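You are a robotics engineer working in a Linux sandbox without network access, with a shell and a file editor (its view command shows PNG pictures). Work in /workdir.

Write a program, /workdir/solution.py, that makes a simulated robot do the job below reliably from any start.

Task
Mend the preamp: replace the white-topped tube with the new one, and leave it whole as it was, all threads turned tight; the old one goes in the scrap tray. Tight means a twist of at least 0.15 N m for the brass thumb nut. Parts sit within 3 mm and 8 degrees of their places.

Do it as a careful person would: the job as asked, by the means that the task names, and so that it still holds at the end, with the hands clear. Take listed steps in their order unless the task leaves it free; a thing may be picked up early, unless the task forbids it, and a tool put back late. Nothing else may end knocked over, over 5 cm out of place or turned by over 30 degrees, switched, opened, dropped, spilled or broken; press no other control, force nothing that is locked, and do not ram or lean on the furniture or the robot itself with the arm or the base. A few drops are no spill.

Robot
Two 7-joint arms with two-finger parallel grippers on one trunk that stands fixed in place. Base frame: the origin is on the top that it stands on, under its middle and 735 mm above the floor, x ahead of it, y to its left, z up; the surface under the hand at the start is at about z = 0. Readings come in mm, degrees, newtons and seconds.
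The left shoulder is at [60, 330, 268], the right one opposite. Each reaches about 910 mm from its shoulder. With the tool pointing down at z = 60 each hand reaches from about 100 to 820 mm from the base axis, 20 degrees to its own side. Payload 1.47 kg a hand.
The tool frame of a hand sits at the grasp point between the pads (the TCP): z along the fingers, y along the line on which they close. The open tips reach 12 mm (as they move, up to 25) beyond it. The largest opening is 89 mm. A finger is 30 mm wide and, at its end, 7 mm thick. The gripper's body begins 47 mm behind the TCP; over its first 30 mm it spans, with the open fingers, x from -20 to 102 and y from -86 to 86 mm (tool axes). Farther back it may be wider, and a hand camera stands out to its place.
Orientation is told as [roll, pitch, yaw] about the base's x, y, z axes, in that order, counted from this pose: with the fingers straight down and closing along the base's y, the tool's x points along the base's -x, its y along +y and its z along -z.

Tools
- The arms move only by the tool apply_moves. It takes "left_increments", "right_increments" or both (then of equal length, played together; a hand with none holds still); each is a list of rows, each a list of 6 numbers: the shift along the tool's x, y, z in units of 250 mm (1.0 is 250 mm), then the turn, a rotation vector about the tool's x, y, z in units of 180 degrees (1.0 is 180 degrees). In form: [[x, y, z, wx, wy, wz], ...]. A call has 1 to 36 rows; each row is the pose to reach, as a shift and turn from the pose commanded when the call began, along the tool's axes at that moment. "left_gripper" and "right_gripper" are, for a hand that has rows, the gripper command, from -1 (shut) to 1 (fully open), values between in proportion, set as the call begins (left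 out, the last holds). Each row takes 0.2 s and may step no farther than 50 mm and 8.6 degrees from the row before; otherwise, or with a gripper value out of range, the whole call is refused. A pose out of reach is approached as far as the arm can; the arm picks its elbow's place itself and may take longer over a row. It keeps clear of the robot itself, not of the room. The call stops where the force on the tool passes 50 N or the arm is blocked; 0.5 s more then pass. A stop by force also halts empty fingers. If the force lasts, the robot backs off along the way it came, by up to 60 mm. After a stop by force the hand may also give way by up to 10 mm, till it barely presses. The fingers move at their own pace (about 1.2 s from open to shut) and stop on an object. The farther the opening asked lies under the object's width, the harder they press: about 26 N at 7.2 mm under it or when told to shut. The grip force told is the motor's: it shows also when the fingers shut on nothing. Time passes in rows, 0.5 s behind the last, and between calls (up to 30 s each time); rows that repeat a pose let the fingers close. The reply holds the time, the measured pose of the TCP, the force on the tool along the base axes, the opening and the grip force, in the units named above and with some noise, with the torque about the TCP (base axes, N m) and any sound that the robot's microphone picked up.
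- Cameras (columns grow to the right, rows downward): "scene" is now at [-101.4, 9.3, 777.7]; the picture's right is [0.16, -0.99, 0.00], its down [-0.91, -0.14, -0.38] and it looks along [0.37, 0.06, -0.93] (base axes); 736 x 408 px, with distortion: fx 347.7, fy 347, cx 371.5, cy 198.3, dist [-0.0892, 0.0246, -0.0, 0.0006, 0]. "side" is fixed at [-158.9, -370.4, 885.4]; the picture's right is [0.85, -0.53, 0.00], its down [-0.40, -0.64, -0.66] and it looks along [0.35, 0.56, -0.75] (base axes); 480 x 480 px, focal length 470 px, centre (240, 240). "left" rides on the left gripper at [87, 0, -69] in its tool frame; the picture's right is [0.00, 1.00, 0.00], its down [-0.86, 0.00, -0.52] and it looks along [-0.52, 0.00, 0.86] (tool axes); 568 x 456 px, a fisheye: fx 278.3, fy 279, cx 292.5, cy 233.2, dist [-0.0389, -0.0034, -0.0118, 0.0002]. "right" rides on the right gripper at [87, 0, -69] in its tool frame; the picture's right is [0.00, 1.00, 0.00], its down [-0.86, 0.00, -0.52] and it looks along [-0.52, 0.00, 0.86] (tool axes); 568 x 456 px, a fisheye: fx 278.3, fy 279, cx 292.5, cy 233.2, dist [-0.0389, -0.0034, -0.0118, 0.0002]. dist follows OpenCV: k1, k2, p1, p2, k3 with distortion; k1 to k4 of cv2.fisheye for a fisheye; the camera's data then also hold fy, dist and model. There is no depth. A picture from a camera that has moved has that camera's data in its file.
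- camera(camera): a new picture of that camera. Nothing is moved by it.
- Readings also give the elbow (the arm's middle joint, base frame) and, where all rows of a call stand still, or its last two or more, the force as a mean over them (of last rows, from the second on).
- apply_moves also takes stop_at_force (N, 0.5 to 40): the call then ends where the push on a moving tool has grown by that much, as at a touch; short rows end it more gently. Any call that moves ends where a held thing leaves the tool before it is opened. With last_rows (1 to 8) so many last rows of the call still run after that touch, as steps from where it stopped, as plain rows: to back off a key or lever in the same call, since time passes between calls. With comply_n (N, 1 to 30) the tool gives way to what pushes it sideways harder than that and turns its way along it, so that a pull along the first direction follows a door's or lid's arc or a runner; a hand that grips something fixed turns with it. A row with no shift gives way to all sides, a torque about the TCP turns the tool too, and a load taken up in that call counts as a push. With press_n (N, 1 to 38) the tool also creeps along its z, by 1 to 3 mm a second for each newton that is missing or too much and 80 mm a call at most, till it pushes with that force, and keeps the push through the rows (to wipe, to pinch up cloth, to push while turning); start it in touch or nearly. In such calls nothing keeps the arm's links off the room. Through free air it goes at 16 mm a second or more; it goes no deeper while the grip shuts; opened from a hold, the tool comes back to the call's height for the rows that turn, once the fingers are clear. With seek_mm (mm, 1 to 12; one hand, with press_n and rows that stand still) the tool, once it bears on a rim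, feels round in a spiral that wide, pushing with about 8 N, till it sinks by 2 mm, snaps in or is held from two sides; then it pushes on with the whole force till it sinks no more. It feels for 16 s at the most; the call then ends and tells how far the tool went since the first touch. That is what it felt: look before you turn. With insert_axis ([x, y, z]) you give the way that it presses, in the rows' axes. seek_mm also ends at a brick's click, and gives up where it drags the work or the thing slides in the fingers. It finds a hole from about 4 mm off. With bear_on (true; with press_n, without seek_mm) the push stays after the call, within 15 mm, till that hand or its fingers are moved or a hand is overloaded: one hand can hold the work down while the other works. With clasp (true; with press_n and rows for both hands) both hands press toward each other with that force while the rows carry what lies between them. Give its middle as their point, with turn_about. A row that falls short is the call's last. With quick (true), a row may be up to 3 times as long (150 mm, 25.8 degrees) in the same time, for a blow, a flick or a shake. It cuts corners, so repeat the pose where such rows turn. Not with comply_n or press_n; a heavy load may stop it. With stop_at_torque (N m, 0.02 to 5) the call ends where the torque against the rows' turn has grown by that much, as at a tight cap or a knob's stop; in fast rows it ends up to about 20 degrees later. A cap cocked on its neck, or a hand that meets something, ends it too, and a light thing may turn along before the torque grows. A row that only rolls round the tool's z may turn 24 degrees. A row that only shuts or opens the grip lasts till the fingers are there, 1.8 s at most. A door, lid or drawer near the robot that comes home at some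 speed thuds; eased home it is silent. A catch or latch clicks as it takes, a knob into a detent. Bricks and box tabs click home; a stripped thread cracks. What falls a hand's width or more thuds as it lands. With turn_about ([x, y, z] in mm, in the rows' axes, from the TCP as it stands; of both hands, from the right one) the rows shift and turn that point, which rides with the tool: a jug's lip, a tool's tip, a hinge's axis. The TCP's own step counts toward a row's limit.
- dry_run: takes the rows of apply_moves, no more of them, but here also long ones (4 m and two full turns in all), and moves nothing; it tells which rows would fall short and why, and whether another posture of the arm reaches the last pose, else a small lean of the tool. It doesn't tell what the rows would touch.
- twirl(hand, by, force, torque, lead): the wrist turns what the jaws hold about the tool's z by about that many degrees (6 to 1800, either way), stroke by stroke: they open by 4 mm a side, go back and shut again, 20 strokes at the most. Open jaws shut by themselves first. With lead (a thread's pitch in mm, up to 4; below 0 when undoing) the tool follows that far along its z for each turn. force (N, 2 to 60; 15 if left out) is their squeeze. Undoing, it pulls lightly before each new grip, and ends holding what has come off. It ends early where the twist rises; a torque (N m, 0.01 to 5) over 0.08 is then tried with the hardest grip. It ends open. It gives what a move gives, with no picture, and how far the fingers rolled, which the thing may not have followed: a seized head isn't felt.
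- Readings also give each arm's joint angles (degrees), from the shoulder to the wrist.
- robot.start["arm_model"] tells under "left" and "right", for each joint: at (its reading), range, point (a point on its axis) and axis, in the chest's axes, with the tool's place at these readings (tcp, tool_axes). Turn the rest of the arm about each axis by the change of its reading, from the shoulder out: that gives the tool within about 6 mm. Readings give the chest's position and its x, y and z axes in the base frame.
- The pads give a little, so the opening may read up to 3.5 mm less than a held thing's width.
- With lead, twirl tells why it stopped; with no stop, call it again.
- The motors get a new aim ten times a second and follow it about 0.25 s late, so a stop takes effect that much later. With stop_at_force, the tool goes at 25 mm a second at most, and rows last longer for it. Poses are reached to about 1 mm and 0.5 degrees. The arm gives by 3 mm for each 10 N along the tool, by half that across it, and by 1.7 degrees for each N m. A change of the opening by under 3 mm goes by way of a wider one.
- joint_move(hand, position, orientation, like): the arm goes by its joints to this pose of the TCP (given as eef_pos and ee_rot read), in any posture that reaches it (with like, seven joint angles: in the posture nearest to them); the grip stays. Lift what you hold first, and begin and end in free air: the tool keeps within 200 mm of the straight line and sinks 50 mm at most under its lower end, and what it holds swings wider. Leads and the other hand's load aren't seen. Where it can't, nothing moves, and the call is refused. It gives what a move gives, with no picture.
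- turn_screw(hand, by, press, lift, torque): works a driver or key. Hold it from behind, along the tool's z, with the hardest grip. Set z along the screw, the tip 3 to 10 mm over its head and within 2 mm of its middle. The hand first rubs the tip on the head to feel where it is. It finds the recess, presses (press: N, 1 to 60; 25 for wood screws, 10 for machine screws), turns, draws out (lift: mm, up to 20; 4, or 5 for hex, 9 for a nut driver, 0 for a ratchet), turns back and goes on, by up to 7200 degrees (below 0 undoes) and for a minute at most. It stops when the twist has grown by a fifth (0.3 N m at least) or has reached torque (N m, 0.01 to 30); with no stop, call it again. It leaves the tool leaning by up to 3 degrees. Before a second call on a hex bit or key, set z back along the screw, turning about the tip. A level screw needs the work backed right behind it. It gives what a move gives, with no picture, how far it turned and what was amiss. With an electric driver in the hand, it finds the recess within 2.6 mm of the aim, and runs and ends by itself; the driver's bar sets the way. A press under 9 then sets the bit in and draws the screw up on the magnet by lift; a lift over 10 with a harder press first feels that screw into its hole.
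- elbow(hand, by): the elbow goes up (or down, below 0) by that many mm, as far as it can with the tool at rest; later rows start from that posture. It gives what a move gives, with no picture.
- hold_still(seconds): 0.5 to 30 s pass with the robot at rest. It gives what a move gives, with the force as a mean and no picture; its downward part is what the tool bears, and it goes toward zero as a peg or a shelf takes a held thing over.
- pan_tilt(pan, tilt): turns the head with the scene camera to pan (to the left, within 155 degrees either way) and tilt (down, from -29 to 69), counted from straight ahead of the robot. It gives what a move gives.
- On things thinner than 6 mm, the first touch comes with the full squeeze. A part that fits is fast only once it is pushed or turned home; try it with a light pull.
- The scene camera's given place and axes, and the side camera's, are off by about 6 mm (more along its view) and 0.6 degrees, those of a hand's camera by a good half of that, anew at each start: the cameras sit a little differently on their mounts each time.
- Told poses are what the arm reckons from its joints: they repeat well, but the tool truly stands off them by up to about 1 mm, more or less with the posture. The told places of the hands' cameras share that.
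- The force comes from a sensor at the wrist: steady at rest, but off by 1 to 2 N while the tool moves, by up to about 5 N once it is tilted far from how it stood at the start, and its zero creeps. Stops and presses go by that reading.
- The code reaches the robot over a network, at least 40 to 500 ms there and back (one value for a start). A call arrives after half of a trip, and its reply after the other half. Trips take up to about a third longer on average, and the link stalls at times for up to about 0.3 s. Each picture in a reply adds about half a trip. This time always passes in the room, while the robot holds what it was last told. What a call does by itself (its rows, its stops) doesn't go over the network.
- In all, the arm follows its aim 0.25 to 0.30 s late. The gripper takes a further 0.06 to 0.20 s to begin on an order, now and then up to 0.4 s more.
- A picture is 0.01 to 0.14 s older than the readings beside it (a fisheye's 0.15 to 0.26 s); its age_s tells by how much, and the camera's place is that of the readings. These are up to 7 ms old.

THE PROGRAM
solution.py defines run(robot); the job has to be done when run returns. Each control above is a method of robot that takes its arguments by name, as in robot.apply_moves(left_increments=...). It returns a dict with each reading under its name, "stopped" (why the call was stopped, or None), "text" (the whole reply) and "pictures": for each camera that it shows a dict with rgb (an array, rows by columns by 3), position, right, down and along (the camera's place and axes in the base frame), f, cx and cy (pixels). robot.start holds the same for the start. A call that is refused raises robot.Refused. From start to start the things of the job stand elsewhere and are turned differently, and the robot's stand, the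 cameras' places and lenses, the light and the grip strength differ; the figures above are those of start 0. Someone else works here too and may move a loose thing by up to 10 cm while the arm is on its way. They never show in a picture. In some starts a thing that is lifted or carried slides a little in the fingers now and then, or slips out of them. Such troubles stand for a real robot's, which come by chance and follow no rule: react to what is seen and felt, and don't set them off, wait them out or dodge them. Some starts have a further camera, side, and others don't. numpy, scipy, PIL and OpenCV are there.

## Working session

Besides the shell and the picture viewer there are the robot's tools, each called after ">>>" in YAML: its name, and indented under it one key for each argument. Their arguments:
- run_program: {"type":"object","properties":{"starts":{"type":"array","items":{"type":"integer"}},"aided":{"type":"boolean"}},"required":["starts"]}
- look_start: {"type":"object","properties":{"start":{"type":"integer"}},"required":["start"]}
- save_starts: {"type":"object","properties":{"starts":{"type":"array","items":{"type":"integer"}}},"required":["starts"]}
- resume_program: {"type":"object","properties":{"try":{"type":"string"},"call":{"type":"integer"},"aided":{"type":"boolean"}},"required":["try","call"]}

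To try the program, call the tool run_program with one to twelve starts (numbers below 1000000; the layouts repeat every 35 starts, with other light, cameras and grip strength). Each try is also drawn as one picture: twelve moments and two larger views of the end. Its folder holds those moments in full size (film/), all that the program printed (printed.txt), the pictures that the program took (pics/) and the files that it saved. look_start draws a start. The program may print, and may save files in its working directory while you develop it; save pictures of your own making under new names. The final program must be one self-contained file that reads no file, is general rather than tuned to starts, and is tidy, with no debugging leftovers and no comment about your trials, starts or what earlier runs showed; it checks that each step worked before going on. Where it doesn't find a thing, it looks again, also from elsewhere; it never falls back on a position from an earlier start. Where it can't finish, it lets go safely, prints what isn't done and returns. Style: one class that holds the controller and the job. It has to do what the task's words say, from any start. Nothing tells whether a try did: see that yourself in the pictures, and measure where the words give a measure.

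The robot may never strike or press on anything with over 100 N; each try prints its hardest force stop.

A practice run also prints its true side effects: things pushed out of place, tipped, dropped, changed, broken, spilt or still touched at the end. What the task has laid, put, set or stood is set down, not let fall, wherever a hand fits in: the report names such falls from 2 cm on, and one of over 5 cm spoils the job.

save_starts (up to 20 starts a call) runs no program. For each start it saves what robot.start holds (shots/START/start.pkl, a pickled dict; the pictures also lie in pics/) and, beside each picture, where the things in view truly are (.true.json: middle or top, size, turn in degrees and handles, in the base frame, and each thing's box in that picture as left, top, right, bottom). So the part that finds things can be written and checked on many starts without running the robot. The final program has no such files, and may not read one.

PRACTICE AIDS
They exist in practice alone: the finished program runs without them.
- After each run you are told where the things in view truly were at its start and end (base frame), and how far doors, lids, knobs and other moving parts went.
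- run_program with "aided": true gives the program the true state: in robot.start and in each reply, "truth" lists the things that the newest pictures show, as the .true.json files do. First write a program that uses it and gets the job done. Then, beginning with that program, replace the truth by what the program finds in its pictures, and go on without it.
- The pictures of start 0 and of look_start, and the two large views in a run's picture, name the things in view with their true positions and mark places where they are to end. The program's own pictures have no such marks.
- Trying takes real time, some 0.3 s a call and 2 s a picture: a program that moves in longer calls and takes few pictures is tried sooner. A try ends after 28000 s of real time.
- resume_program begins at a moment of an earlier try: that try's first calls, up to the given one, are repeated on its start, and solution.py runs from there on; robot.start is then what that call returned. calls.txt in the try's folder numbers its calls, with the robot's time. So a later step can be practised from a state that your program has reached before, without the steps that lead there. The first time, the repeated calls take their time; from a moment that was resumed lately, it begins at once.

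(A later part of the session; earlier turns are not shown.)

```bash
cd /workdir && sed -n 935,1400p solution.py
```

```text
    (centre,), (axis,) = resting(best[None])
    if abs(best[3] - FLAT_TILT) < 6 and np.ptp(floor(centre + np.outer([-26, 23], axis))) == 0:
        best[3] = FLAT_TILT
        (centre,), (axis,) = resting(best[None])
    tube = Record(centre=centre, axis=axis, tilt=best[3], score=value)
    tube.solid = tube_solid(tube)
    return tube


# ---------------------------------------------------------------------------------- the job

class PreampRepair:
    """Drives one arm at a time, keeps track of where things are, and does the job.

    A step that finds something amiss raises RuntimeError. It is then begun again, from a new look.
    """

    def __init__(self, robot):
        self.robot, self.readings = robot, dict(robot.start)
        self.models = {hand: Record(chest=np.array(robot.start["chest position"], float),
                                    **{key: np.array(value, float) for key, value in told.items()})
                       for hand, told in robot.start["arm_model"].items()}
        self.mounts = {hand: np.zeros(6) for hand in HANDS}
        self.hand = self.aim = self.held = None
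        self.preamp = self.board = self.socket = None
        # What is on the preamp, with its v; which tube is the old one is settled on sight.
        self.fitted = {"cage": 0, "old tube": -SOCKET_V, "other tube": SOCKET_V} | NUTS
        self.loose = {}  # the solids of things that lie about
        self.last_seen, self.sounds = {}, set()
        self.first_looks = [self.view(*item) for item in robot.start["pictures"].items()]

    def run(self):
        steps = [("find the preamp and the tray", self.survey),
                 ("stand the new tube ready", self.ready_tube),
                 ("take off the left nut", partial(self.remove_nut, "left nut")),
                 ("take off the right nut", partial(self.remove_nut, "right nut")),
                 ("take off the cage", self.remove_cage),
                 ("lay the nuts ready", self.gather_nuts),
                 ("put the old tube in the tray", self.scrap_tube),
                 ("fit the new tube", self.fit_tube),
                 ("put the cage back", self.fit_cage),
                 ("tighten the right nut", partial(self.fit_nut, "right nut")),
                 ("tighten the left nut", partial(self.fit_nut, "left nut")),
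                 ("try both nuts again", self.try_nuts),
                 ("move the hands clear", self.withdraw)]
        for done, (words, step) in enumerate(steps):
            if not any(self.attempt(words, step) or self.recover() for _ in range(7)):
                self.attempt("move the hands clear", self.withdraw)
                print("Not done:", "; ".join(words for words, _ in steps[done:-1] or steps[-1:]))
                return
        print("The preamp is mended.")

    def attempt(self, words, step):
        try:
            step()
        except (RuntimeError, self.robot.Refused) as trouble:
            print(f"Trying to {words}: {trouble}")
            return False
        return True

    def recover(self):
        """Leaves the hand empty and in free air."""
        for way in (self.set_aside, self.set_aside, lambda: self.put(raised(self.aim, -self.aim.position[2]))):
            if self.held:
                self.attempt(f"set the {self.held.name} down", way)
        for _ in range(3 if self.hand else 0):
            self.attempt("let go", self.release)
            if self.attempt("draw back", self.withdraw):
                break

    # ------------------------------------------------------------------------------ moving

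    def call(self, control, **arguments):
        reply = getattr(self.robot, control)(**arguments)
        self.readings.update(reply)
        self.sounds.update(re.findall(r"\w+", reply.get("heard") or ""))
        return reply

    def reading(self, name, hand=None):
        return np.array(self.readings[f"{hand or self.hand}_{name}"], float)

    def measured(self, hand=None):
        turn = Rotation.from_euler("xyz", self.reading("ee_rot", hand), degrees=True).as_matrix()
        return pose(self.reading("eef_pos", hand), turn @ downward(0),
                    float(self.reading("grip_width", hand)))

    def increments(self, rows):
        return {f"{self.hand}_increments": (np.array(rows) / ROW_UNITS).tolist()}

    def rows_to(self, path):
        """Rows of mm and degrees through these poses; the turn may grow beyond half a circle."""
        rows = [np.zeros(6)]
        for goal in path:
            turn = turn_between(self.aim.tool, goal.tool)
            turn = min(turn, turn - 360 * unit(turn), key=lambda way: np.linalg.norm(way - rows[-1][3:]))
            rows.append(np.r_[(goal.position - self.aim.position) @ self.aim.tool, turn])
        return rows[1:]

    def play(self, rows, **options):
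        """Plays rows of mm and degrees, and tells whether something stopped them."""
        reply = self.call("apply_moves", **self.increments(rows), **options)
        if reply["stopped"] or "press_n" in options:
            self.aim = self.measured()
        else:
            self.aim = pose(self.aim.position + self.aim.tool @ rows[-1][:3],
                            self.aim.tool @ turned(rows[-1][3:], 1))
        if self.held and self.reading("grip_width") < self.held.width - 5:
            name, self.held = self.held.name, None
            self.last_seen[name] = np.r_[self.aim.position[:2], self.floor(self.aim.position) + 15]
            self.grip(15)
            raise RuntimeError(f"the {name} slipped out")
        return bool(reply["stopped"])

    def follow(self, *path, pace=45, **options):
        """Goes through poses in straight steps, and tells whether something stopped the hand."""
        steps = []
        for a, b in zip((self.aim,) + path, path):
            count = int(max(np.linalg.norm(b.position - a.position) / pace,
                            np.linalg.norm(turn_between(a.tool, b.tool)) / 7.5)) + 1
            steps += [between(a, b, (i + 1) / count) for i in range(count)]
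        return any(self.play(self.rows_to(steps[i:i + 22]), **options) for i in range(0, len(steps), 22))

    def move(self, *path, **options):
        """A move through free air, which has to arrive."""
        for way in (path, path[-1:]):
            if self.follow(*way, way[-1], **options):
                raise RuntimeError(f"the hand was stopped ({self.readings['stopped']})")
            now = self.measured()
            if (np.linalg.norm(now.position - self.aim.position) < 3
                    and np.linalg.norm(turn_between(now.tool, self.aim.tool)) < 2):
                self.aim = between(self.aim, now, 0.5)
                return
            self.aim = now
        raise RuntimeError("the arm fell short")

    def grip(self, opening):
        self.play(np.zeros((1, 6)), **{f"{self.hand}_gripper": 2 * opening / WIDE_OPEN - 1})

    def shut_on(self, name):
        self.grip(0)
        if not any(least < self.reading("grip_width") < most for least, most in WIDTHS[name.split()[-1]]):
            raise RuntimeError(f"the fingers missed the {name}")

    def twist(self, angle, shift=(0, 0, 0), pace=23, **options):
        """Rolls the hand, clockwise from above, and shifts it on the way."""
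        shares = np.linspace(0, 1, int(abs(angle) / pace) + 2)[1:, None]
        return self.play(shares * np.r_[shift @ self.aim.tool, 0, 0, angle], **options)

    def swing_to(self, hand, angles):
        goal = arm_at(self.models[hand], angles)
        turn = Rotation.from_matrix(goal.tool @ downward(0)).as_euler("xyz", degrees=True)
        self.call("joint_move", hand=hand, position=goal.position.tolist(), orientation=turn.tolist(),
                  like=list(angles))
        if np.linalg.norm(self.measured(hand).position - goal.position) > 30:
            raise RuntimeError(f"the {hand} arm didn't get out of the way")

    def use(self, hand):
        """Makes this hand the working one, with the other one parked."""
        if hand != self.hand:
            if self.hand:
                self.withdraw()
            self.hand, other = None, HANDS[1 - HANDS.index(hand)]
            self.swing_to(other, PARKED[other])
            self.swing_to(hand, READY[hand])
            self.hand, self.aim = hand, self.measured(hand)

    def withdraw(self):
        """Takes the working arm back to its ready posture, high over the things."""
        if not self.go_over([arm_at(self.models[self.hand], READY[self.hand])], 0):
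            self.follow(raised(self.aim, max(330 - self.aim.position[2], 0)))
        self.swing_to(self.hand, READY[self.hand])
        self.aim = self.measured()

    def solids(self, *without, back=140):
        """What stands on the table, as boxes with rounded corners."""
        preamp, board = self.preamp, self.board
        things = {name: post(self.on_preamp(v, 0), 3, (CHASSIS, STUD_TOP))
                  for name, v in (("left stud", STUD_V), ("right stud", -STUD_V))} | self.loose
        # Leaflet and shirts may begin right behind the mat, but not where a part is seen to lie.
        back = max([back] + [(self.last_seen[name] - np.r_[board[:2], 0]) @ heading(board[2]) + 45
                            for name in self.last_seen if name != "tray"])
        for name, v in self.fitted.items():
            point = self.on_preamp(v, 0)
            things[name] = (block(preamp, *CAGE, (CHASSIS, CAGE_TOP)) if name == "cage" else
                            post(point, 13, (CAGE_TOP, CAGE_TOP + NUT_HEIGHT)) if "nut" in name else
                            post(point, 15, (CHASSIS, CHASSIS + TUBE_LENGTH)))
        return ([solid for name, solid in things.items() if name not in without] + chassis_solids(preamp)
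                + [post(self.on_preamp(v, 0), 4, (CHASSIS, CAGE_TOP - 2)) for v in (STUD_V, -STUD_V)]
                + [post(ring, 20, (MAT, RING_TOP + 1)) for ring in placed(board, RING_STANDS)]
                + [block(board, (back + 40 * k, 500), (-550, 550) if k < 2 else (-330, 260), (0, 55 + 55 * k))
                   for k in range(5)]
                + [block(board, (-500, 500), (TABLE_END, TABLE_END + 300), (0, 900))]
                + [post(model.point[0], 63, (0, 330)) for model in self.models.values()]
                + [block((0, 0, 0), (-55, 75), (-45, 45), (0, 130), 30), post((-25, 0), 40, (0, 700))])

    def on_preamp(self, v, z):
        return placed(self.preamp, [[0, v, z]])[0]

    def workable(self, goals, without=(), height=HOVER, load=None, hand=None, share=1):
        """Those poses that the hand can sink to from a height, the cheapest and roomiest first."""
        solids, model = self.solids(*without), self.models[hand or self.hand]
        mat = block(self.board, *BOARD, (0, MAT))
        queue = sorted((goal.cost, k, False, goal) for k, goal in enumerate(goals))
        while queue:
            cost, k, has_room, goal = heappop(queue)
            if has_room:
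                arms = (posture(model, raised(goal, lift)) for lift in {0, height})
                if all(arm.fits and arm_room(arm, solids) > 0 for arm in arms):
                    yield pose(goal.position, goal.tool, goal.opening, cost)
                continue
            room = 12 if hand_room(goal, [mat], None, share) > 0 else 0
            for lift in sorted({0, height / 2, height}):
                if room > 0:
                    room = min(room, hand_room(raised(goal, lift), solids, load, share))
            if room > 0:
                heappush(queue, (cost + 12 - room, k, True, goal))

    def route(self, goal):
        """A clear way to a pose, over the things if need be; None if there is none."""
        model, solids, load = self.models[self.hand], self.solids(), self.held and self.held.points
        opening = max(float(self.reading("grip_width")), 0 if self.held else goal.opening)

        def room(at):
            return min(hand_room(pose(at.position, at.tool, opening), solids, load), arm_room(at, solids))

        best, best_room = None, 2
        for height in (0, 140, 180, 220, 260, 300):
            ends = [raised(end, max(height - end.position[2], 0)) for end in (self.aim, goal)]
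            a, b = (posture(model, end) for end in ends)
            count = int(max(np.abs(b.angles - a.angles).max() / 7,
                            np.linalg.norm(b.position - a.position) / 35))
            path = [arm_at(model, angles) for angles in np.linspace(a.angles, b.angles, count + 2)]
            way = path[:height > 0] + path[1:-1] + ends[1:] + [goal][:height > 0]
            least = min(map(room, path)) if b.fits else 0
            if least > np.clip(min(room(a), room(b)) - 1, 0, 15):
                return way
            if least > best_room:
                best, best_room = way, least
        return best

    def go_over(self, goals, height=HOVER, tries=10):
        """Takes the hand to a height over the first of these poses that it can get to, if any."""
        if abs(self.reading("joint angles")[2]) > 45:
            self.call("elbow", hand=self.hand, by=200)
        for goal in islice(goals, tries):
            path = self.route(raised(goal, height))
            if path:
                sketch = path[:-2:len(path) // 30 + 1] + path[-2:] + [goal]
                verdict = self.robot.dry_run(**self.increments(self.rows_to(sketch)))["text"]
                if "fall short" not in verdict:
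                    if not self.held and abs(self.reading("grip_width") - goal.opening) > 3:
                        self.grip(goal.opening)
                    self.move(*path)
                    return goal
        return None

    def approach(self, goals, height=HOVER):
        """Like go_over, but with more tries and by way of the ready posture if need be; it has to arrive."""
        goals, again = tee(goals)
        if goal := (self.go_over(goals, height) or self.go_over(islice(goals, 0, None, 5), height, 25)
                    or self.withdraw() or self.go_over(again, height, 60)):
            return goal
        raise RuntimeError("there is no clear way for the arm")

    def touch_down(self, goal, beyond=12):
        """Lowers the hand till it meets something, and tells how far over the goal that is."""
        if not self.follow(raised(goal, 7), pace=5, stop_at_force=5):
            self.follow(raised(goal, -beyond), pace=2, stop_at_force=4)
        return self.measured().position[2] - goal.position[2]

    def feel_into(self, goal, force, ledge):
        """Lowers what the hand holds onto its seat, and tells how far it stays over it.

        Where it comes to stand higher than the ledge, the hand feels for the way in.
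        """
        height = self.touch_down(goal, 3)
        if height < 30:
            if not self.play(np.zeros((10, 6)), press_n=force, **({"seek_mm": 4} if height > ledge else {})):
                self.play(np.zeros((10, 6)), press_n=1.5)
        return self.measured().position[2] - goal.position[2]

    def comes_loose(self, force):
        """Tries what the fingers hold with a light pull."""
        start = self.aim
        if not self.follow(raised(start, 6), pace=1, stop_at_force=force):
            return True
        self.follow(start)
        return False

    def sinks_to(self, goal):
        self.follow(goal, pace=5, stop_at_force=8)
        return self.measured().position[2] < goal.position[2] + 3

    def take_hold(self, name, grasp):
        if not self.sinks_to(grasp):
            raise RuntimeError(f"the open fingers met something by the {name}")
        self.shut_on(name)

    def lift(self, load):
        """Lifts the thing that the fingers have shut on, unless it is caught."""
        self.held, load.width = load, float(self.reading("grip_width"))
        start, fitted = self.aim, dict(self.fitted)
        self.loose.pop(load.name, None)
        self.fitted.pop(load.name, None)
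        pull = 35 if load.name in fitted and "tube" in load.name else 9
        if self.follow(raised(start, HOVER), pace=5, stop_at_force=pull):
            self.follow(start, pace=5, stop_at_force=pull + 5)
            self.fitted = fitted
            self.release()
            raise RuntimeError(f"the {load.name} is caught")

    def release(self):
        opening = float(self.reading("grip_width"))
        if self.held or self.reading("grasp_force") > 5 and opening > 5:
            self.held = None
            self.grip(min(max(opening, 15) + 12, WIDE_OPEN))
        self.move(raised(self.aim, np.clip(260 - self.aim.position[2], 0, HOVER)), pace=20)

    # ------------------------------------------------------------------------------ seeing

    def view(self, camera, picture):
        view = make_view(picture)
        if camera in HANDS:
            hand = self.measured(camera)
            view.tool = hand.tool
            remount(view, self.mounts[camera])
            blank_hand(view, hand)
        coarse = view.tones[::4, ::4]
        view.cast, view.level = np.nanmedian(tint(coarse)), np.nanpercentile(lightness(coarse), 60)
        return view

    def look(self, camera=None):
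        camera = camera or self.hand
        if camera in HANDS:
            self.play(np.zeros((1, 6)))  # A picture is a little older than the readings.
        return self.view(camera, self.robot.camera(camera=camera)["pictures"][camera])

    def inspect(self, point, apart=90, stances=CLOSE_UP, without=()):
        """Pictures of a point from several sides, at least so many degrees apart."""
        solids, goals = self.solids(*without), []
        for cost, (back, height) in enumerate(stances):
            for side in range(0, 360, 15):
                goal = pose(point + heading(side) * back + UP * height, downward(side - 180), cost=4 * cost)
                if (np.linalg.norm((goal.position - self.models[self.hand].point[0])[:2]) > 200
                        and not hidden(solids, goal.position + goal.tool @ HAND_CAMERA, point)):
                    goals.append(goal)
        for gap in (apart, apart / 2):
            left, chosen = goals, []
            while goal := next(self.workable(left, height=0), None):
                chosen.append(goal)
                left = [other for other in left if np.linalg.norm(turn_between(goal.tool, other.tool)) > gap - 1]
            if len(chosen) > 1:
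                break
        chosen.sort(key=lambda goal: posture(self.models[self.hand], goal).angles[6],
                    reverse=bool(self.reading("joint angles")[6] > 0))
        return [self.look() for goal in chosen if self.go_over([goal], 0)]

    def overview(self, apart=90):
        if views := self.inspect(self.on_preamp(0, STUD_TOP + 3), apart, FROM_ABOVE):
            return views
        raise RuntimeError("there is no place to look from")

    def calibrate(self, views):
        """Finds the preamp's place and the camera's seat on the hand that fit all views of the nuts."""
        tops, sightings = [[0, v, CAGE_TOP + NUT_HEIGHT] for v in (-STUD_V, STUD_V)], []
        for view in views:
            for k, guess in enumerate(placed(self.preamp, tops)):
                top, score = fit_nut([view], guess, (15, 15, 0))
                if score > 0.35:
                    sightings.append((view, k, project(view, top)))
        if min(sum(k == nut for _, k, _ in sightings) for nut in (0, 1)) < 2:
            self.first_looks += views
            raise RuntimeError("the nuts don't show")

        def misfit(x):
            for view in views:
                remount(view, x[:6])
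            nuts = placed(x[6:], tops)
            return np.concatenate([(project(view, nuts[k]) - pixel) / 0.7 for view, k, pixel in sightings]
                                  + [x[:3] / 3, x[3:6] / 0.3])

        def slopes(x):
            return np.stack([(misfit(x + step) - misfit(x - step)) / 0.1 for step in np.eye(9) * 0.05], 1)

        best = least_squares(misfit, np.r_[self.mounts[self.hand], self.preamp], slopes, loss="soft_l1").x
        if np.median(np.abs(misfit(best))) > 2:
            raise RuntimeError("the views of the nuts don't agree")
        self.mounts[self.hand], self.preamp = best[:6], best[6:]

    def check_preamp(self, views):
        """Follows the preamp, should it have been pushed."""
        solids = [solid for solid in self.solids() if solid.top > CHASSIS + 1]
        caged = "cage" in self.fitted

        def score(places, gap):
            return preamp_score(views, places, gap, caged, solids)

        place, value = fit_place(score, self.preamp, (8, 8, 3))
        if value < 0.25:
            place, value = fit_place(score, self.preamp, (110, 110, 30))
        if value < 0.25:
            raise RuntimeError("the preamp doesn't show")
        self.preamp = place

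    def floor(self, points):
        """The height of what a loose thing would rest on at these points."""
        floors = [block(self.board, *BOARD, (0, MAT))] + chassis_solids(self.preamp)[1:]
        if "cage" in self.fitted:
            floors.append(block(self.preamp, *CAGE, (0, CAGE_TOP)))
        heights = [solid.top * (beside(solid, points) < 0) for solid in floors]
        for ring in placed(self.board, RING_STANDS):  # A tube's pins fit into a ring's hole.
            radius = np.linalg.norm((points - ring)[..., :2], axis=-1)
            heights.append(RING_TOP * (radius < 22) - PINS * (radius < 7))
        for name, solid in self.loose.items():
            if name in ("cage", "tray"):
                heights.append((solid.top if name == "cage" else TRAY_FLOOR) * (beside(solid, points) < 0))
        return np.max(heights, 0)

    def spot(self, name, views, around, reach, back=190):
        """The named loose thing, if the views show it within reach of a point; else None."""
        self.loose.pop(name, None)
        solids = self.solids(name, "tray", "left stud", "right stud", back=back)
        if not views:
            found = None
        elif name == "tray":
            found = spot_tray(views, around, reach)
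        elif name == "cage":
            found = spot_cage(views, around, reach, self.preamp, self.floor)
        elif "nut" in name:
            found = spot_nut(views, around, reach, self.floor, solids)
        else:
            found = spot_tube(views, around, reach, self.floor, solids)
        if found:
            self.loose[name], self.last_seen[name] = found.solid, found.centre
        return found

    def find(self, name):
        """Looks at a loose thing from near by: where it was last, else wherever it shows from above."""
        for _ in range(4):
            point = self.last_seen.get(name)
            if point is not None:
                self.use(self.hand_for(name, point))
                views = [] if name == "cage" else self.inspect(point, without=[name])
                if len(views) < 2:
                    views += self.inspect(np.r_[point[:2], CAGE_TOP - 10 if name == "cage" else STUD_TOP],
                                          90, FROM_ABOVE, [name])
                found = self.spot(name, views, point, 25)
                if not found or found.score < 0.3:
                    found = self.spot(name, views, point, 140)
                if found and np.linalg.norm((found.centre - point)[:2]) < 35:
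                    found.views = views
                    return found
                if found:
                    continue
            for hand, middle in SEARCHES:
                self.use(hand)
                views = self.inspect(placed(self.board, [middle])[0], 90, FROM_ABOVE)
                if self.spot(name, views, self.board, 640, 330 if "tube" in name else 190):
                    break
            else:
                break
        raise RuntimeError(f"the {name} isn't to be seen")

    def hand_for(self, name, point):
        far = np.linalg.norm((point - self.models["right"].point[0])[:2]) > 620
        return "left" if far and "tube" in name else "right"
```

```bash
cd /workdir && sed -n 1398,1809p solution.py
```

```text
    def hand_for(self, name, point):
        far = np.linalg.norm((point - self.models["right"].point[0])[:2]) > 620
        return "left" if far and "tube" in name else "right"

    # ------------------------------------------------------------------------------ carrying

    def spots_for(self, name, lying=False):
        """Points where a thing may be put down, each with its cost."""
        if name == "old tube" and "tray" in self.loose:
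            tray = self.loose["tray"]
            return [(tray.middle + tray.axes @ (u, 0, TRAY_FLOOR - tray.middle[2]), abs(u))
                    for u in (0, -15, 15, -30, 30)]
        own, rate = (LYING_SPOT, 0.1) if lying else (WAITING[name], 1)
        others = (grid(np.arange(-20, 81, 20), [-215, -198]) if name == "cage" else
                  grid(np.arange(-10, 71, 20), [-200, -170, -300]) if lying else
                  grid(np.arange(40, 101, 15), np.arange(-220, -129, 15)))
        spots = np.vstack([own, others.reshape(-1, 2)])
        points = placed(self.board, np.c_[spots, MAT * (spots[:, 1] > BOARD[1][0])])
        return sorted(zip(points, rate * np.linalg.norm(spots - own, axis=1)), key=lambda spot: spot[1])

    def drops(self, load, hand=None, choice=None):
        """Workable poses that put a load down the way up that it is to rest."""
        cage, scrap = load.name == "cage", load.name == "old tube"
        opening = 75 if cage else 42 if np.ptp(load.points[:, 1]) < 60 else WIDE_OPEN
        points, fingers = load.points @ load.resting.T, np.vstack(hand_shape(opening)[0]) @ load.resting.T
        foot = np.r_[(points.min(0) + points.max(0))[:2] / 2, min(points[:, 2].min(), fingers[:, 2].min() - 2.5)]
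        turns = [0] if cage else np.arange(-180, 180, 15)
        rate = 0.25 if load.lying and not scrap else 0.01
        goals = [pose(spot - turned(UP, turn) @ foot, turned(UP, turn) @ load.resting, opening,
                      cost + rate * abs(turn))
                 for spot, cost in self.spots_for(load.name, load.lying)[:choice] for turn in turns]
        return self.workable(goals, [load.name, "tray" * scrap], load=load.points, hand=hand)

    def set_aside(self):
        """Puts what the hand holds where it is to wait."""
        self.put(self.approach(self.drops(self.held), CAGE_CARRY - MAT if self.held.name == "cage" else HOVER))

    def put(self, goal, leeway=np.inf):
        """Lowers what the hand holds till it bears, at most leeway over the goal, and lets go of it."""
        name = self.held.name
        if self.touch_down(goal) > leeway:
            raise RuntimeError(f"the {name} met something on its way down")
        points = self.aim.position + self.held.points @ self.aim.tool.T
        self.last_seen[name] = (points.min(0) + points.max(0)) / 2
        self.loose[name] = block((0, 0, 0), *np.c_[points.min(0), points.max(0)], 12 * (name != "cage"))
        self.release()

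    def take_tube(self, tube, grasp, load):
        """Sees that a tube is still under the hand, and lifts it."""
        _, score = fit_tube([self.look()], tube, (2, 2, 0), self.solids(load.name, "tray", back=190))
        if score < 0.12:
            raise RuntimeError(f"the {load.name} isn't where it was")
        self.take_hold(load.name, grasp)
        self.lift(load)

    def carrying_plans(self, name, tube, hand, banks, share):
        """Ways for a hand to move a tube, as (cost, grasp, load), the best first.

        A tube stands on its thin spigot, so it is stood up only if its lean is known exactly.
        """
        plans, kinds = [], [grasps for bank in banks for grasps in tube_grasps(tube, bank)]
        if any(banks) and tube.tilt == FLAT_TILT:
            kinds.append(end_grasps(tube))
        for lying in {0: [False], FLAT_TILT: [False, True]}.get(tube.tilt, [True]):
            for grasps in kinds:
                if tube_load(name, tube, grasps[0], lying).resting[2, 2] > -0.45:
                    continue
                for grasp in islice(self.workable(grasps, [name], hand=hand, share=share), 1 if tube.tilt else 3):
                    load = tube_load(name, tube, grasp, lying)
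                    if drop := next(self.drops(load, hand, 4), None):
                        plans.append((grasp.cost + drop.cost + 40 * (lying and name == "new tube"), grasp, load))
        return sorted(plans, key=lambda plan: plan[0])

    def fetch_tube(self, name, tube):
        """Lifts a tube in a grasp with which it can be put where it is to go."""
        for reach in TUBE_REACHES:
            plans = {hand: self.carrying_plans(name, tube, hand, *reach) for hand in HANDS}
            costs = {hand: plans[hand][0][0] - 10 * (hand == self.hand) for hand in HANDS if plans[hand]}
            for hand in sorted(costs, key=costs.get):
                self.use(hand)
                for _, grasp, load in plans[hand][:40]:
                    if self.go_over([grasp]):
                        return self.take_tube(tube, grasp, load)
        raise RuntimeError(f"the fingers found no room round the {name}")

    # ------------------------------------------------------------------------------ the steps

    def survey(self):
        self.preamp, score = caged_preamp(self.first_looks)
        self.board = self.preamp
        if score < 0.4:
            for hand in HANDS:
                self.use(hand)
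                self.first_looks += [self.look(), self.look("scene")]
            raise RuntimeError("the preamp doesn't show")
        views = []
        for hand in ("left", "right"):
            self.use(hand)
            overview = self.overview()
            self.calibrate(overview)
            views += overview
        solids = self.solids()
        self.board, _ = fit_place(lambda places, gap: outline_score(
            views, places, BOARD, MAT, greyness, gap, solids), self.preamp, (8, 8, 2))
        self.spot("tray", views, self.board, 700)
        self.spot("new tube", views, self.board, 520)
        if "tray" not in self.loose:
            self.find("tray")

    def ready_tube(self):
        """Gets the new tube to stand on the free end of the mat, and returns it."""
        name = "new tube"
        for _ in range(6):
            tube = self.find(name)
            gaps = [np.linalg.norm((spot - tube.centre)[:2]) for spot, _ in self.spots_for(name)]
            if tube.tilt == 0 and (gaps[0] < 25 if "cage" in self.fitted else min(gaps) < 15):
                return tube
            self.fetch_tube(name, tube)
            self.set_aside()
        raise RuntimeError("the new tube won't stay standing")

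    def sight_nut_on_stud(self, name, turn):
        """A nut's top as seen from both ends of a stroke, and the yaw at which the stroke begins.

        A stroke is half a turn, on the side that keeps the hand's camera off the left arm.
        """
        self.use("right")
        guess = self.on_preamp(NUTS[name], CAGE_TOP + NUT_HEIGHT + 3)
        middle = bearing(guess - self.models["right"].point[0]) - 230
        views = []
        for yaw in (middle - turn / 2, middle + turn / 2):
            self.approach([pose(guess + UP * 55, downward(yaw), 45)], 0)
            views.append(self.look())
        top, score = fit_nut(views, guess, (12, 12, 6))
        if score < 0.35:
            self.check_preamp(self.overview())
            raise RuntimeError(f"the {name} isn't on its stud")
        return top, middle + turn / 2

    def grip_nut_on_stud(self, name, turn):
        """Shuts the hand on a nut for a stroke, and tells the height of the nut's top."""
        top, yaw = self.sight_nut_on_stud(name, turn)
        grasp = pose(top + UP * (NUT_HOLD - NUT_HEIGHT + 0.5), downward(yaw))
        self.move(raised(grasp, 30))
        self.take_hold(name, grasp)
        return top[2]

    def regrip(self, name, angle):
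        """Takes a new hold of a nut, and gives way to its pull so as not to drag the preamp along."""
        pull = self.reading("force")
        self.grip(34)
        pull -= self.reading("force")
        self.twist(angle, np.clip(0.2 * pull, -0.6, 0.6) * (1, 1, 0))
        self.shut_on(name)

    def remove_nut(self, name):
        if name not in self.fitted:
            return self.stow_nut(name)
        top = self.grip_nut_on_stud(name, -180)
        for stroke in range(4 * THREAD_TURNS):
            self.twist(-180, UP * PITCH / 2)
            if (stroke + 1) / 2 * PITCH + top - CAGE_TOP - NUT_HEIGHT > THREAD_TURNS * PITCH:
                if self.comes_loose(5):
                    grasp = self.measured()
                    centre = grasp.position - UP * (NUT_HOLD - NUT_HEIGHT / 2)
                    self.lift(carried(name, nut_shape(centre, UP), grasp))
                    return self.set_aside()
            self.regrip(name, 180)
        raise RuntimeError(f"the {name} doesn't come off")

    def stow_nut(self, name):
        """Moves a stray nut to where it is to wait; one that the cage is in the way of is left for later."""
        nut = self.find(name)
        if self.fetch_nut(name, nut):
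            self.set_aside()
        elif "cage" in self.fitted and nut.centre[2] > CAGE_TOP:
            raise RuntimeError(f"the fingers found no room round the {name}")

    def gather_nuts(self):
        for name in NUTS:
            spot, _ = self.spots_for(name)[0]
            if np.linalg.norm((spot - self.last_seen[name])[:2]) > 12:
                self.stow_nut(name)

    def open_again(self):
        """Takes the cage off once more, for a nut that has fallen where the hand has no room."""
        for name in NUTS.keys() & self.fitted.keys():
            self.remove_nut(name)
        self.remove_cage()
        self.gather_nuts()
        self.fit_cage()

    def take_nut(self, name):
        """Lifts a loose nut upright and by its middle, moving it as often as that takes."""
        for _ in range(6):
            nut = self.find(name)
            if not self.fetch_nut(name, nut):
                self.open_again()
                raise RuntimeError(f"the fingers found no room round the {name}")
            square = self.held.resting[2, 2] < -0.999 and self.held.width > 2 * NUT_RADIUS - 4
            if nut.tilt == 0 and square and np.linalg.norm(self.held.points.mean(0)[:2]) < 3:
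                return
            self.set_aside()
        raise RuntimeError(f"the {name} won't lie the right way up")

    def nut_plans(self, name, nut, lean, aside, share, roll):
        """Grasps in which the fingers shut on the nut alone, and with which it can be put down."""
        solids = self.solids(name)
        grasps = (grasp for grasp in self.workable(nut_grasps(nut, lean, roll, aside), [name], share=share)
                  if hand_room(pose(grasp.position, grasp.tool, 23 if grasp.opening > 28 else 12),
                               solids, None, share) > 0)
        return (grasp for grasp in islice(grasps, 6) if any(self.drops(nut_load(name, nut, grasp, roll))))

    def fetch_nut(self, name, nut):
        """Lifts a nut, and tells whether the hand had room for that."""
        rolls = [(lean, 0, 1, roll) for lean, roll in NUT_ROLLS[int((nut.tilt + 35) // 90)]]
        misses = 0
        for *reach, roll in rolls + [(*reach, 0) for reach in NUT_REACHES]:
            if misses < 4 and (grasp := self.go_over(self.nut_plans(name, nut, *reach, roll))):
                if self.sinks_to(shifted(grasp, self.nut_shift(name, nut) / 2)):
                    self.shut_on(name)
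                    self.lift(nut_load(name, nut, self.aim, roll))
                    return True
                self.move(raised(grasp, HOVER), pace=20)
                misses += 1
        return False

    def nut_shift(self, name, nut):
        """Sees that a nut is still under the hand, and tells how far off it shows from there."""
        views = [self.look()]
        if hidden(self.solids(name, "tray", back=190), views[0].eye, nut.centre - 4 * UP):
            return np.zeros(3)
        centre, score = climb(lambda centres: nut_score(
            views, centres, np.tile(nut.axis, (len(centres), 1)), 1.5), nut.centre, (2, 2, 0))
        if score < 0.2 and nut_colour(views, nut.centre, nut.axis) < 0.55:
            raise RuntimeError(f"the {name} isn't where it was")
        return centre - nut.centre

    def take_cage(self):
        """Lifts the cage, from its seat or wherever it is, till its foot is clear of the studs."""
        if "cage" in self.fitted:
            self.check_preamp(self.overview(120))
            cage = Record(centre=self.on_preamp(0, CAGE_TOP), axes=turned(UP, self.preamp[2]))
        else:
            cage = self.find("cage")
        hold = cage.centre + cage.axes[:, 2] * (CAGE_HOLD - CAGE_HEIGHT)
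        grasp = self.approach([pose(hold, cage.axes @ downward(-90), 78)])
        if cage.centre[2] <= MAT + CAGE_HEIGHT:
            middle, score = fit_cage_top(self.look(), cage.centre, cage.axes, (8, 24, 0))
            if score < 0.5 or np.linalg.norm(middle - cage.centre) > 6:
                raise RuntimeError("the cage isn't where it was")
        self.take_hold("cage", grasp)
        points = cage.centre + shell(*CAGE, (-CAGE_HEIGHT, 0), spacing=14) @ cage.axes.T
        self.lift(carried("cage", points, grasp, turned(UP, self.preamp[2]) @ cage.axes.T))
        self.move(raised(grasp, CAGE_CARRY - points[:, 2].min()), pace=20)

    def remove_cage(self):
        self.take_cage()
        self.set_aside()

    def fitted_tube(self, v):
        return Record(centre=self.on_preamp(v, CHASSIS + 1 + TUBE_LENGTH / 2), axis=UP, tilt=0)

    def inspect_open_preamp(self):
        views = self.overview()
        self.check_preamp(views)
        return views

    def scrap_tube(self):
        name = "old tube"
        if name in self.fitted:
            views = self.inspect_open_preamp()
            white = {v: whiteness(views, self.fitted_tube(v)) for v in (-SOCKET_V, SOCKET_V)}
            if not np.ptp(list(white.values())) > 0.15:
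                raise RuntimeError("neither tube's top is plainly white")
            self.socket = max(white, key=white.get)
            self.fitted.update({name: self.socket, "other tube": -self.socket})
            tube = self.fitted_tube(self.socket)
        else:
            tube = self.find(name)
            if beside(self.find("tray").solid, tube.centre) < -5:
                return
        self.fetch_tube(name, tube)
        for _ in range(3):
            expected = self.last_seen["tray"]
            goal = self.approach(self.drops(self.held))
            tray = self.spot("tray", [self.look()], expected, 160)
            if tray is None:
                self.set_aside()
                raise RuntimeError("the tray isn't where it was")
            if np.linalg.norm(tray.centre - expected) < 8:
                break
        del self.loose["tray"]  # Should the tube meet the rim, it is to wait on the mat.
        self.put(shifted(goal, tray.centre - expected), TRAY_RIM - TRAY_FLOOR - 4)
        self.loose["tray"], point = tray.solid, self.last_seen[name]
        tube = self.spot(name, self.inspect(point, 120, without=[name, "tray"]), point, 110)
        if tube and beside(tray.solid, tube.centre) > -5:
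            raise RuntimeError("the old tube is beside the tray")

    def fit_tube(self):
        if "new tube" not in self.fitted:
            self.insert_tube()
        for _ in range(4):
            views, tube = self.inspect_open_preamp(), self.fitted_tube(self.socket)
            solids = self.solids("new tube")
            tube.centre, score = fit_tube(views, tube, (2, 2, 0), solids)
            mark = mark_bearing(views, tube, solids)
            if score < 0.1 or mark is None:
                raise RuntimeError("the new tube doesn't show in its socket")
            askew = wrapped(mark - self.preamp[2] - 180)
            if abs(askew) < 4:
                return
            seat = self.on_preamp(self.socket, CHASSIS + 1 + TUBE_HOLD)
            self.take_hold("new tube", self.approach([pose(seat, downward(self.preamp[2] + askew - 90), 42)]))
            self.twist(askew, pace=3, stop_at_torque=0.15)
            self.release()
        raise RuntimeError("the new tube sits askew")

    def insert_tube(self):
        name = "new tube"
        tube = self.ready_tube()
        solids = self.solids(name)
        mark = mark_bearing(tube.views, tube, solids)
        if mark is None:
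            mark = mark_bearing(self.inspect(tube.centre, 45, without=[name]), tube, solids)
        if mark is None:
            raise RuntimeError("the new tube's red mark doesn't show")
        hold = tube.centre + UP * (TUBE_HOLD - TUBE_LENGTH / 2)
        grasp = self.approach(self.workable(
            [pose(hold, downward(mark - 180 + turn), 45, cost) for turn, cost in FITTING_TURNS], [name]))
        self.take_tube(tube, grasp, tube_load(name, tube, grasp))
        seat = self.on_preamp(self.socket, CHASSIS + 1 + TUBE_HOLD)
        goal = pose(seat, turned(UP, self.preamp[2] + 180 - mark) @ grasp.tool, 27)
        self.approach([goal], 100)
        self.sounds.clear()
        for ledge in (8, 2):
            if "snap" not in self.sounds:
                self.feel_into(goal, 22, ledge)
        if not ("snap" in self.sounds or self.measured().position[2] < seat[2] + 2) or self.comes_loose(3):
            raise RuntimeError("the new tube's pins don't go in")
        self.fitted[name] = self.socket
        self.release()

    def fit_cage(self):
        if "cage" not in self.fitted:
            self.take_cage()
            goal = pose(self.on_preamp(0, CHASSIS + CAGE_HOLD), downward(self.preamp[2] - 90))
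            self.approach([goal], CAGE_CARRY - CHASSIS)
            view, gripped = self.look(), self.measured().position + UP * (CAGE_HEIGHT - CAGE_HOLD)
            middle, score = fit_cage_top(view, gripped - UP * 10, turned(UP, self.preamp[2]), (3, 10, 14))
            if score > 0.42:  # It may have slid in the fingers.
                goal = shifted(goal, gripped - middle)
                self.move(raised(goal, CAGE_CARRY - CHASSIS))
            if self.feel_into(goal, 8, 10) < 10:  # Lifted a little, it hangs square again.
                goal = pose(np.r_[self.aim.position[:2], goal.position[2]], goal.tool)
                self.follow(pose(self.aim.position + UP * 6, goal.tool), pace=2)
            if self.feel_into(goal, 8, 30) > 10:
                self.move(raised(goal, CAGE_CARRY - CHASSIS), pace=10)
                raise RuntimeError("the cage doesn't go over the tubes and its studs")
            self.fitted["cage"] = 0
            self.release()
        self.check_preamp(self.overview(120))

    def set_nut_on_stud(self, name):
        if "cage" not in self.fitted:
            self.open_again()
        self.take_nut(name)
        seat = self.on_preamp(NUTS[name], CAGE_TOP + THREAD_TURNS * PITCH + NUT_HOLD)
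        goal = self.approach([pose(seat, downward(self.preamp[2] - 180))], 40)
        if self.feel_into(goal, 5, 3) > 3:
            raise RuntimeError(f"the {name} doesn't go over its stud")
        self.fitted[name] = NUTS[name]
        self.release()

    def fit_nut(self, name):
        if name not in self.fitted:
            self.set_nut_on_stud(name)
        self.grip_nut_on_stud(name, 180)
        start, snug = self.aim, False
        for _ in range(5 * THREAD_TURNS):
            if snug and self.turn_tight():
                break
            snug = not snug and self.twist(180, -UP * PITCH / 2, 15, stop_at_torque=0.12)
            self.regrip(name, 45 - (turn_between(start.tool, self.aim.tool)[2] + 45) % 360)
        else:
            raise RuntimeError(f"the {name} doesn't get tight")
        self.release()
        top, _ = self.sight_nut_on_stud(name, -180)
        if top[2] > CAGE_TOP + NUT_HEIGHT + 2.5:
            self.remove_nut(name)
            raise RuntimeError(f"the {name} got tight before it was down")

    def turn_tight(self):
        """Turns a snug nut on with the hardest grip, and tells whether it held against the twist."""
        reply = self.call("twirl", hand=self.hand, by=90, torque=TIGHT, lead=PITCH)
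        self.aim = self.measured()
        return "torque asked for" in (reply["stopped"] or "")

    def try_nuts(self):
        """Sees to it that each nut is still tight once the other one has drawn the cage down."""
        for name in NUTS:
            if name in self.fitted:
                self.grip_nut_on_stud(name, 180)
                tight = self.turn_tight()
                self.release()
                if tight:
                    continue
            self.fit_nut(name)


def run(robot):
    PreampRepair(robot).run()
```

```bash
cd /workdir && ls runs/059_start194/pics | head -60; cat mont.py
```

```text
000_left.json
000_left.png
000_right.json
000_right.png
000_scene.json
000_scene.png
000_side.json
000_side.png
008_left.json
008_left.png
012_left.json
012_left.png
017_left.json
017_left.png
022_left.json
022_left.png
037_right.json
037_right.png
042_right.json
042_right.png
047_right.json
047_right.png
052_right.json
052_right.png
065_left.json
065_left.png
070_left.json
070_left.png
074_left.json
074_left.png
084_left.json
084_left.png
097_left.json
097_left.png
101_left.json
101_left.png
105_left.json
105_left.png
114_left.json
114_left.png
127_left.json
127_left.png
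131_left.json
131_left.png
136_left.json
136_left.png
145_left.json
145_left.png
157_left.json
157_left.png
161_left.json
161_left.png
166_left.json
166_left.png
173_left.json
173_left.png
198_right.json
198_right.png
203_right.json
203_right.png
import sys,cv2,numpy as np
out,cols,sc=sys.argv[1],int(sys.argv[2]),float(sys.argv[3])
ims=[cv2.imread(f) for f in sys.argv[4:]]
ims=[cv2.resize(i,None,fx=sc,fy=sc,interpolation=cv2.INTER_CUBIC if sc>1 else cv2.INTER_AREA) for i in ims]
H=max(i.shape[0] for i in ims);W=max(i.shape[1] for i in ims)
o=np.zeros((H*((len(ims)+cols-1)//cols),W*cols,3),np.uint8)
for k,(i,f) in enumerate(zip(ims,sys.argv[4:])):
    i=i.copy();cv2.putText(i,f[-28:],(4,14),0,.45,(0,255,255),1)
    o[k//cols*H:k//cols*H+i.shape[0],k%cols*W:k%cols*W+i.shape[1]]=i
cv2.imwrite(out,o)
```

```bash
cd /workdir && P=runs/059_start194/pics; python3 mont.py v/m194.png 4 0.6 $P/065_left.png $P/070_left.png $P/074_left.png $P/084_left.png $P/097_left.png $P/101_left.png $P/105_left.png $P/114_left.png $P/127_left.png $P/131_left.png $P/136_left.png $P/145_left.png $P/157_left.png $P/161_left.png $P/166_left.png $P/173_left.png; sed -n 60,175p runs/059_start194/calls.txt | awk '{printf "%s %s %s | ", $1,$2,$4} END {print ""}'; cat exp2.py; cat src/debug.py | head -80
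```

```text
60 121.4 dry_run | 61 121.6 dry_run | 62 122.2 dry_run | 63 122.4 dry_run | 64 124.0 apply_moves | 65 128.2 apply_moves | 66 129.0 apply_moves | 67 129.1 camera | 68 131.4 apply_moves | 69 133.0 apply_moves | 70 134.2 apply_moves | 71 134.3 dry_run | 72 135.7 apply_moves | 73 138.7 apply_moves | 74 139.7 joint_move | 75 139.9 dry_run | 76 142.5 apply_moves | 77 143.3 apply_moves | 78 143.4 camera | 79 143.5 dry_run | 80 145.9 apply_moves | 81 146.8 apply_moves | 82 146.8 camera | 83 147.0 dry_run | 84 149.8 apply_moves | 85 150.6 apply_moves | 86 150.7 camera | 87 153.7 dry_run | 88 153.9 dry_run | 89 154.5 dry_run | 90 154.7 dry_run | 91 156.3 apply_moves | 92 160.5 apply_moves | 93 161.3 apply_moves | 94 161.4 camera | 95 163.7 apply_moves | 96 165.3 apply_moves | 97 166.5 apply_moves | 98 166.6 dry_run | 99 168.2 apply_moves | 100 171.2 apply_moves | 101 172.2 joint_move | 102 172.4 dry_run | 103 175.0 apply_moves | 104 175.8 apply_moves | 105 175.9 camera | 106 176.0 dry_run | 107 178.4 apply_moves | 108 179.2 apply_moves | 109 179.3 camera | 110 179.6 dry_run | 111 182.4 apply_moves | 112 183.2 apply_moves | 113 183.2 camera | 114 186.4 dry_run | 115 186.6 dry_run | 116 187.2 dry_run | 117 187.4 dry_run | 118 189.0 apply_moves | 119 193.2 apply_moves | 120 194.1 apply_moves | 121 194.1 camera | 122 196.6 apply_moves | 123 198.2 apply_moves | 124 199.4 apply_moves | 125 199.6 dry_run | 126 201.2 apply_moves | 127 204.2 apply_moves | 128 205.1 joint_move | 129 205.4 dry_run | 130 208.0 apply_moves | 131 208.8 apply_moves | 132 208.9 camera | 133 209.0 dry_run | 134 211.4 apply_moves | 135 212.3 apply_moves | 136 212.3 camera | 137 212.6 dry_run | 138 215.4 apply_moves | 139 216.2 apply_moves | 140 216.2 camera | 141 221.0 dry_run | 142 221.1 dry_run | 143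 222.6 apply_moves | 144 226.4 apply_moves | 145 227.2 apply_moves | 146 227.2 camera | 147 230.8 apply_moves | 148 232.2 apply_moves | 149 235.8 apply_moves | 150 236.2 dry_run | 151 241.3 apply_moves | 152 245.9 apply_moves | 153 249.1 apply_moves | 154 250.9 apply_moves | 155 252.1 apply_moves | 156 253.8 apply_moves | 157 254.1 dry_run | 158 255.7 apply_moves | 159 260.7 apply_moves | 160 264.1 apply_moves | 161 265.2 joint_move | 162 269.5 joint_move | 163 272.4 joint_move | 164 272.7 dry_run | 165 278.5 apply_moves | 166 280.1 apply_moves | 167 280.9 apply_moves | 168 281.0 camera | 169 281.1 dry_run | 170 285.6 apply_moves | 171 286.4 apply_moves | 172 286.4 camera | 173 286.6 dry_run | 174 291.7 apply_moves | 175 292.7 apply_moves | 
import sys
code=open('/workdir/job.py').read()+'\nRESUME=None\n'+open('/workdir/src/debug.py').read()+'''
def resumed(robot,f):
    spy=Spy(robot);saved=pickle.load(open(f,'rb'));spy.start={**saved['start'],**robot.start,'pictures':{}};spy.n=saved['n']
    j=spy.job=PreampRepair(spy);vars(j).update(saved['job']);j.aim=j.measured();return j
def true(j,name='nut'): return [(t['centre'],t.get('yaw'),t.get('tilt')) for t in j.robot.truth if name in t['name']]
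'''+sys.stdin.read()
open('/workdir/solution.py','w').write(code)
import pickle,time,os
np.set_printoptions(precision=1,suppress=True,linewidth=220)
LOG=open('log.txt','w',buffering=1)
def log(*a): print(*a,file=LOG)
class Spy:
    def __init__(s,r): s.r=r;s.start=r.start;s.Refused=r.Refused;s.n=0;s.job=None;s.truth=None
    def __getattr__(s,name):
        def f(**kw):
            s.n+=1
            if s.n>1300: raise SystemExit('dev guard: calls')
            try: rep=getattr(s.r,name)(**kw)
            except s.Refused as e: log(s.n,name,'REFUSED',e);raise
            h=kw.get('hand') or s.job.hand
            if rep.get('truth'): s.truth=rep['truth']
            if name=='dry_run':
                if 'fall short' in rep['text']: log(s.n,'dry',rep['text'][:230])
            elif name=='camera':
                j=s.job;p=dict(rep['pictures'][kw['camera']]);p['state']={k:v for k,v in j.readings.items() if k not in('pictures','text','arm_model','truth')};p['truth']=rep.get('truth');p['job']=state(j)
                pickle.dump(p,open(f'v{s.n:04d}.pkl','wb'));log(s.n,'PIC',kw['camera'])
            else:
                o={k.split('_',1)[-1] if 'gripper' in k else k:(round(v,2) if np.isscalar(v) and not isinstance(v,str) else len(v)) for k,v in kw.items() if k not in('position','orientation','hand','like')}
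                n=o.pop(h+'_increments','J');snd=[l for l in rep['text'].split('\n') if 'heard' in l]
                if name=='twirl': log('   twirl:',[l for l in rep['text'].split('\n') if 'rolled' in l or 'stopped' in l])
                log(s.n,f"t{rep['time']:.0f}",h[0],n,o or '',np.array(rep[h+'_eef_pos']),np.array(rep[h+'_ee_rot']).round(),'F',np.array(rep[h+'_force']),'Mz',rep[h+'_moment'][2],'w',rep[h+'_grip_width'],'q',np.round(rep[h+'_joint angles']).astype(int),('STOP '+rep['stopped'][:110]) if rep['stopped'] else '',*snd)
                if rep.get('truth') and 140<rep[h+'_eef_pos'][2]<160 and 20<rep[h+'_grip_width']<37: log('      nuts',[(int(t['centre'][1]),int(t['yaw'])) for t in rep['truth'] if 'nut' in t['name'] and t['centre'][2]>120])
                if rep[h+'_elbow'][2]<330: log('      LOW elbow',rep[h+'_elbow'])
            return rep
        return f
KEYS=('mounts','hand','aim','held','preamp','board','socket','fitted','loose','last_seen')
def state(j): return {k:getattr(j,k) for k in KEYS}
def brief(x):
    if isinstance(x,Record): return '{'+' '.join(f'{k}={np.round(v,2).tolist()}' for k,v in vars(x).items() if k in('centre','axis','score','place','tilt'))+'}'
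    if isinstance(x,tuple): return ' '.join(map(brief,x))
    return str(x if x is None else np.round(x,2).tolist())
def traced(name):
    f=globals()[name]
    def g(*a,**k):
        traced.depth+=1
        try: r=f(*a,**k)
        finally: traced.depth-=1
        if traced.depth==0: log('   =',name,brief(r))
        return r
    globals()[name]=g
traced.depth=0
for _n in('fit_cage_top','climb','fit_nut','fit_tube','fit_place','spot_tube','spot_nut','spot_cage','spot_tray','whiteness','mark_bearing','caged_preamp'): traced(_n)
def run(robot):
    spy=Spy(robot);skip=[]
    if RESUME:
        saved=pickle.load(open(RESUME,'rb'));spy.start={**saved['start'],**robot.start,'pictures':{}};spy.n=saved['n'];skip=saved['done']
    job=spy.job=PreampRepair(spy)
    if RESUME: vars(job).update(saved['job'])
    done=list(skip);fails=[];attempt=job.attempt
    def logged(words,step):
        if words in skip: return True
        log('##',words,'after call',spy.n,time.strftime('%H:%M:%S'),'preamp',job.preamp)
        pickle.dump(dict(job=state(job),n=spy.n,done=done,start={k:v for k,v in spy.start.items() if k!='pictures'}),open(f's{spy.n:04d}.pkl','wb'))
        def told():
            try: step()
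            except RuntimeError as e:
                log('!!',e);fails.append(words)
                if len(fails)>6 or fails.count(words)>3: raise SystemExit('dev guard')
                raise
        ok=attempt(words,told)
        if ok and words not in('draw back','let go') and not words.endswith(' down'): done.append(words)
        if spy.truth: log('   truth',[(t['name'][:9],*t.get('centre',t.get('top')),t.get('yaw'),t.get('tilt')) for t in spy.truth if 'shirt' not in t['name'] and 'leaf' not in t['name']].__repr__().replace('.0','').replace("'",''))
        return ok
    job.attempt=logged
    job.run()
```

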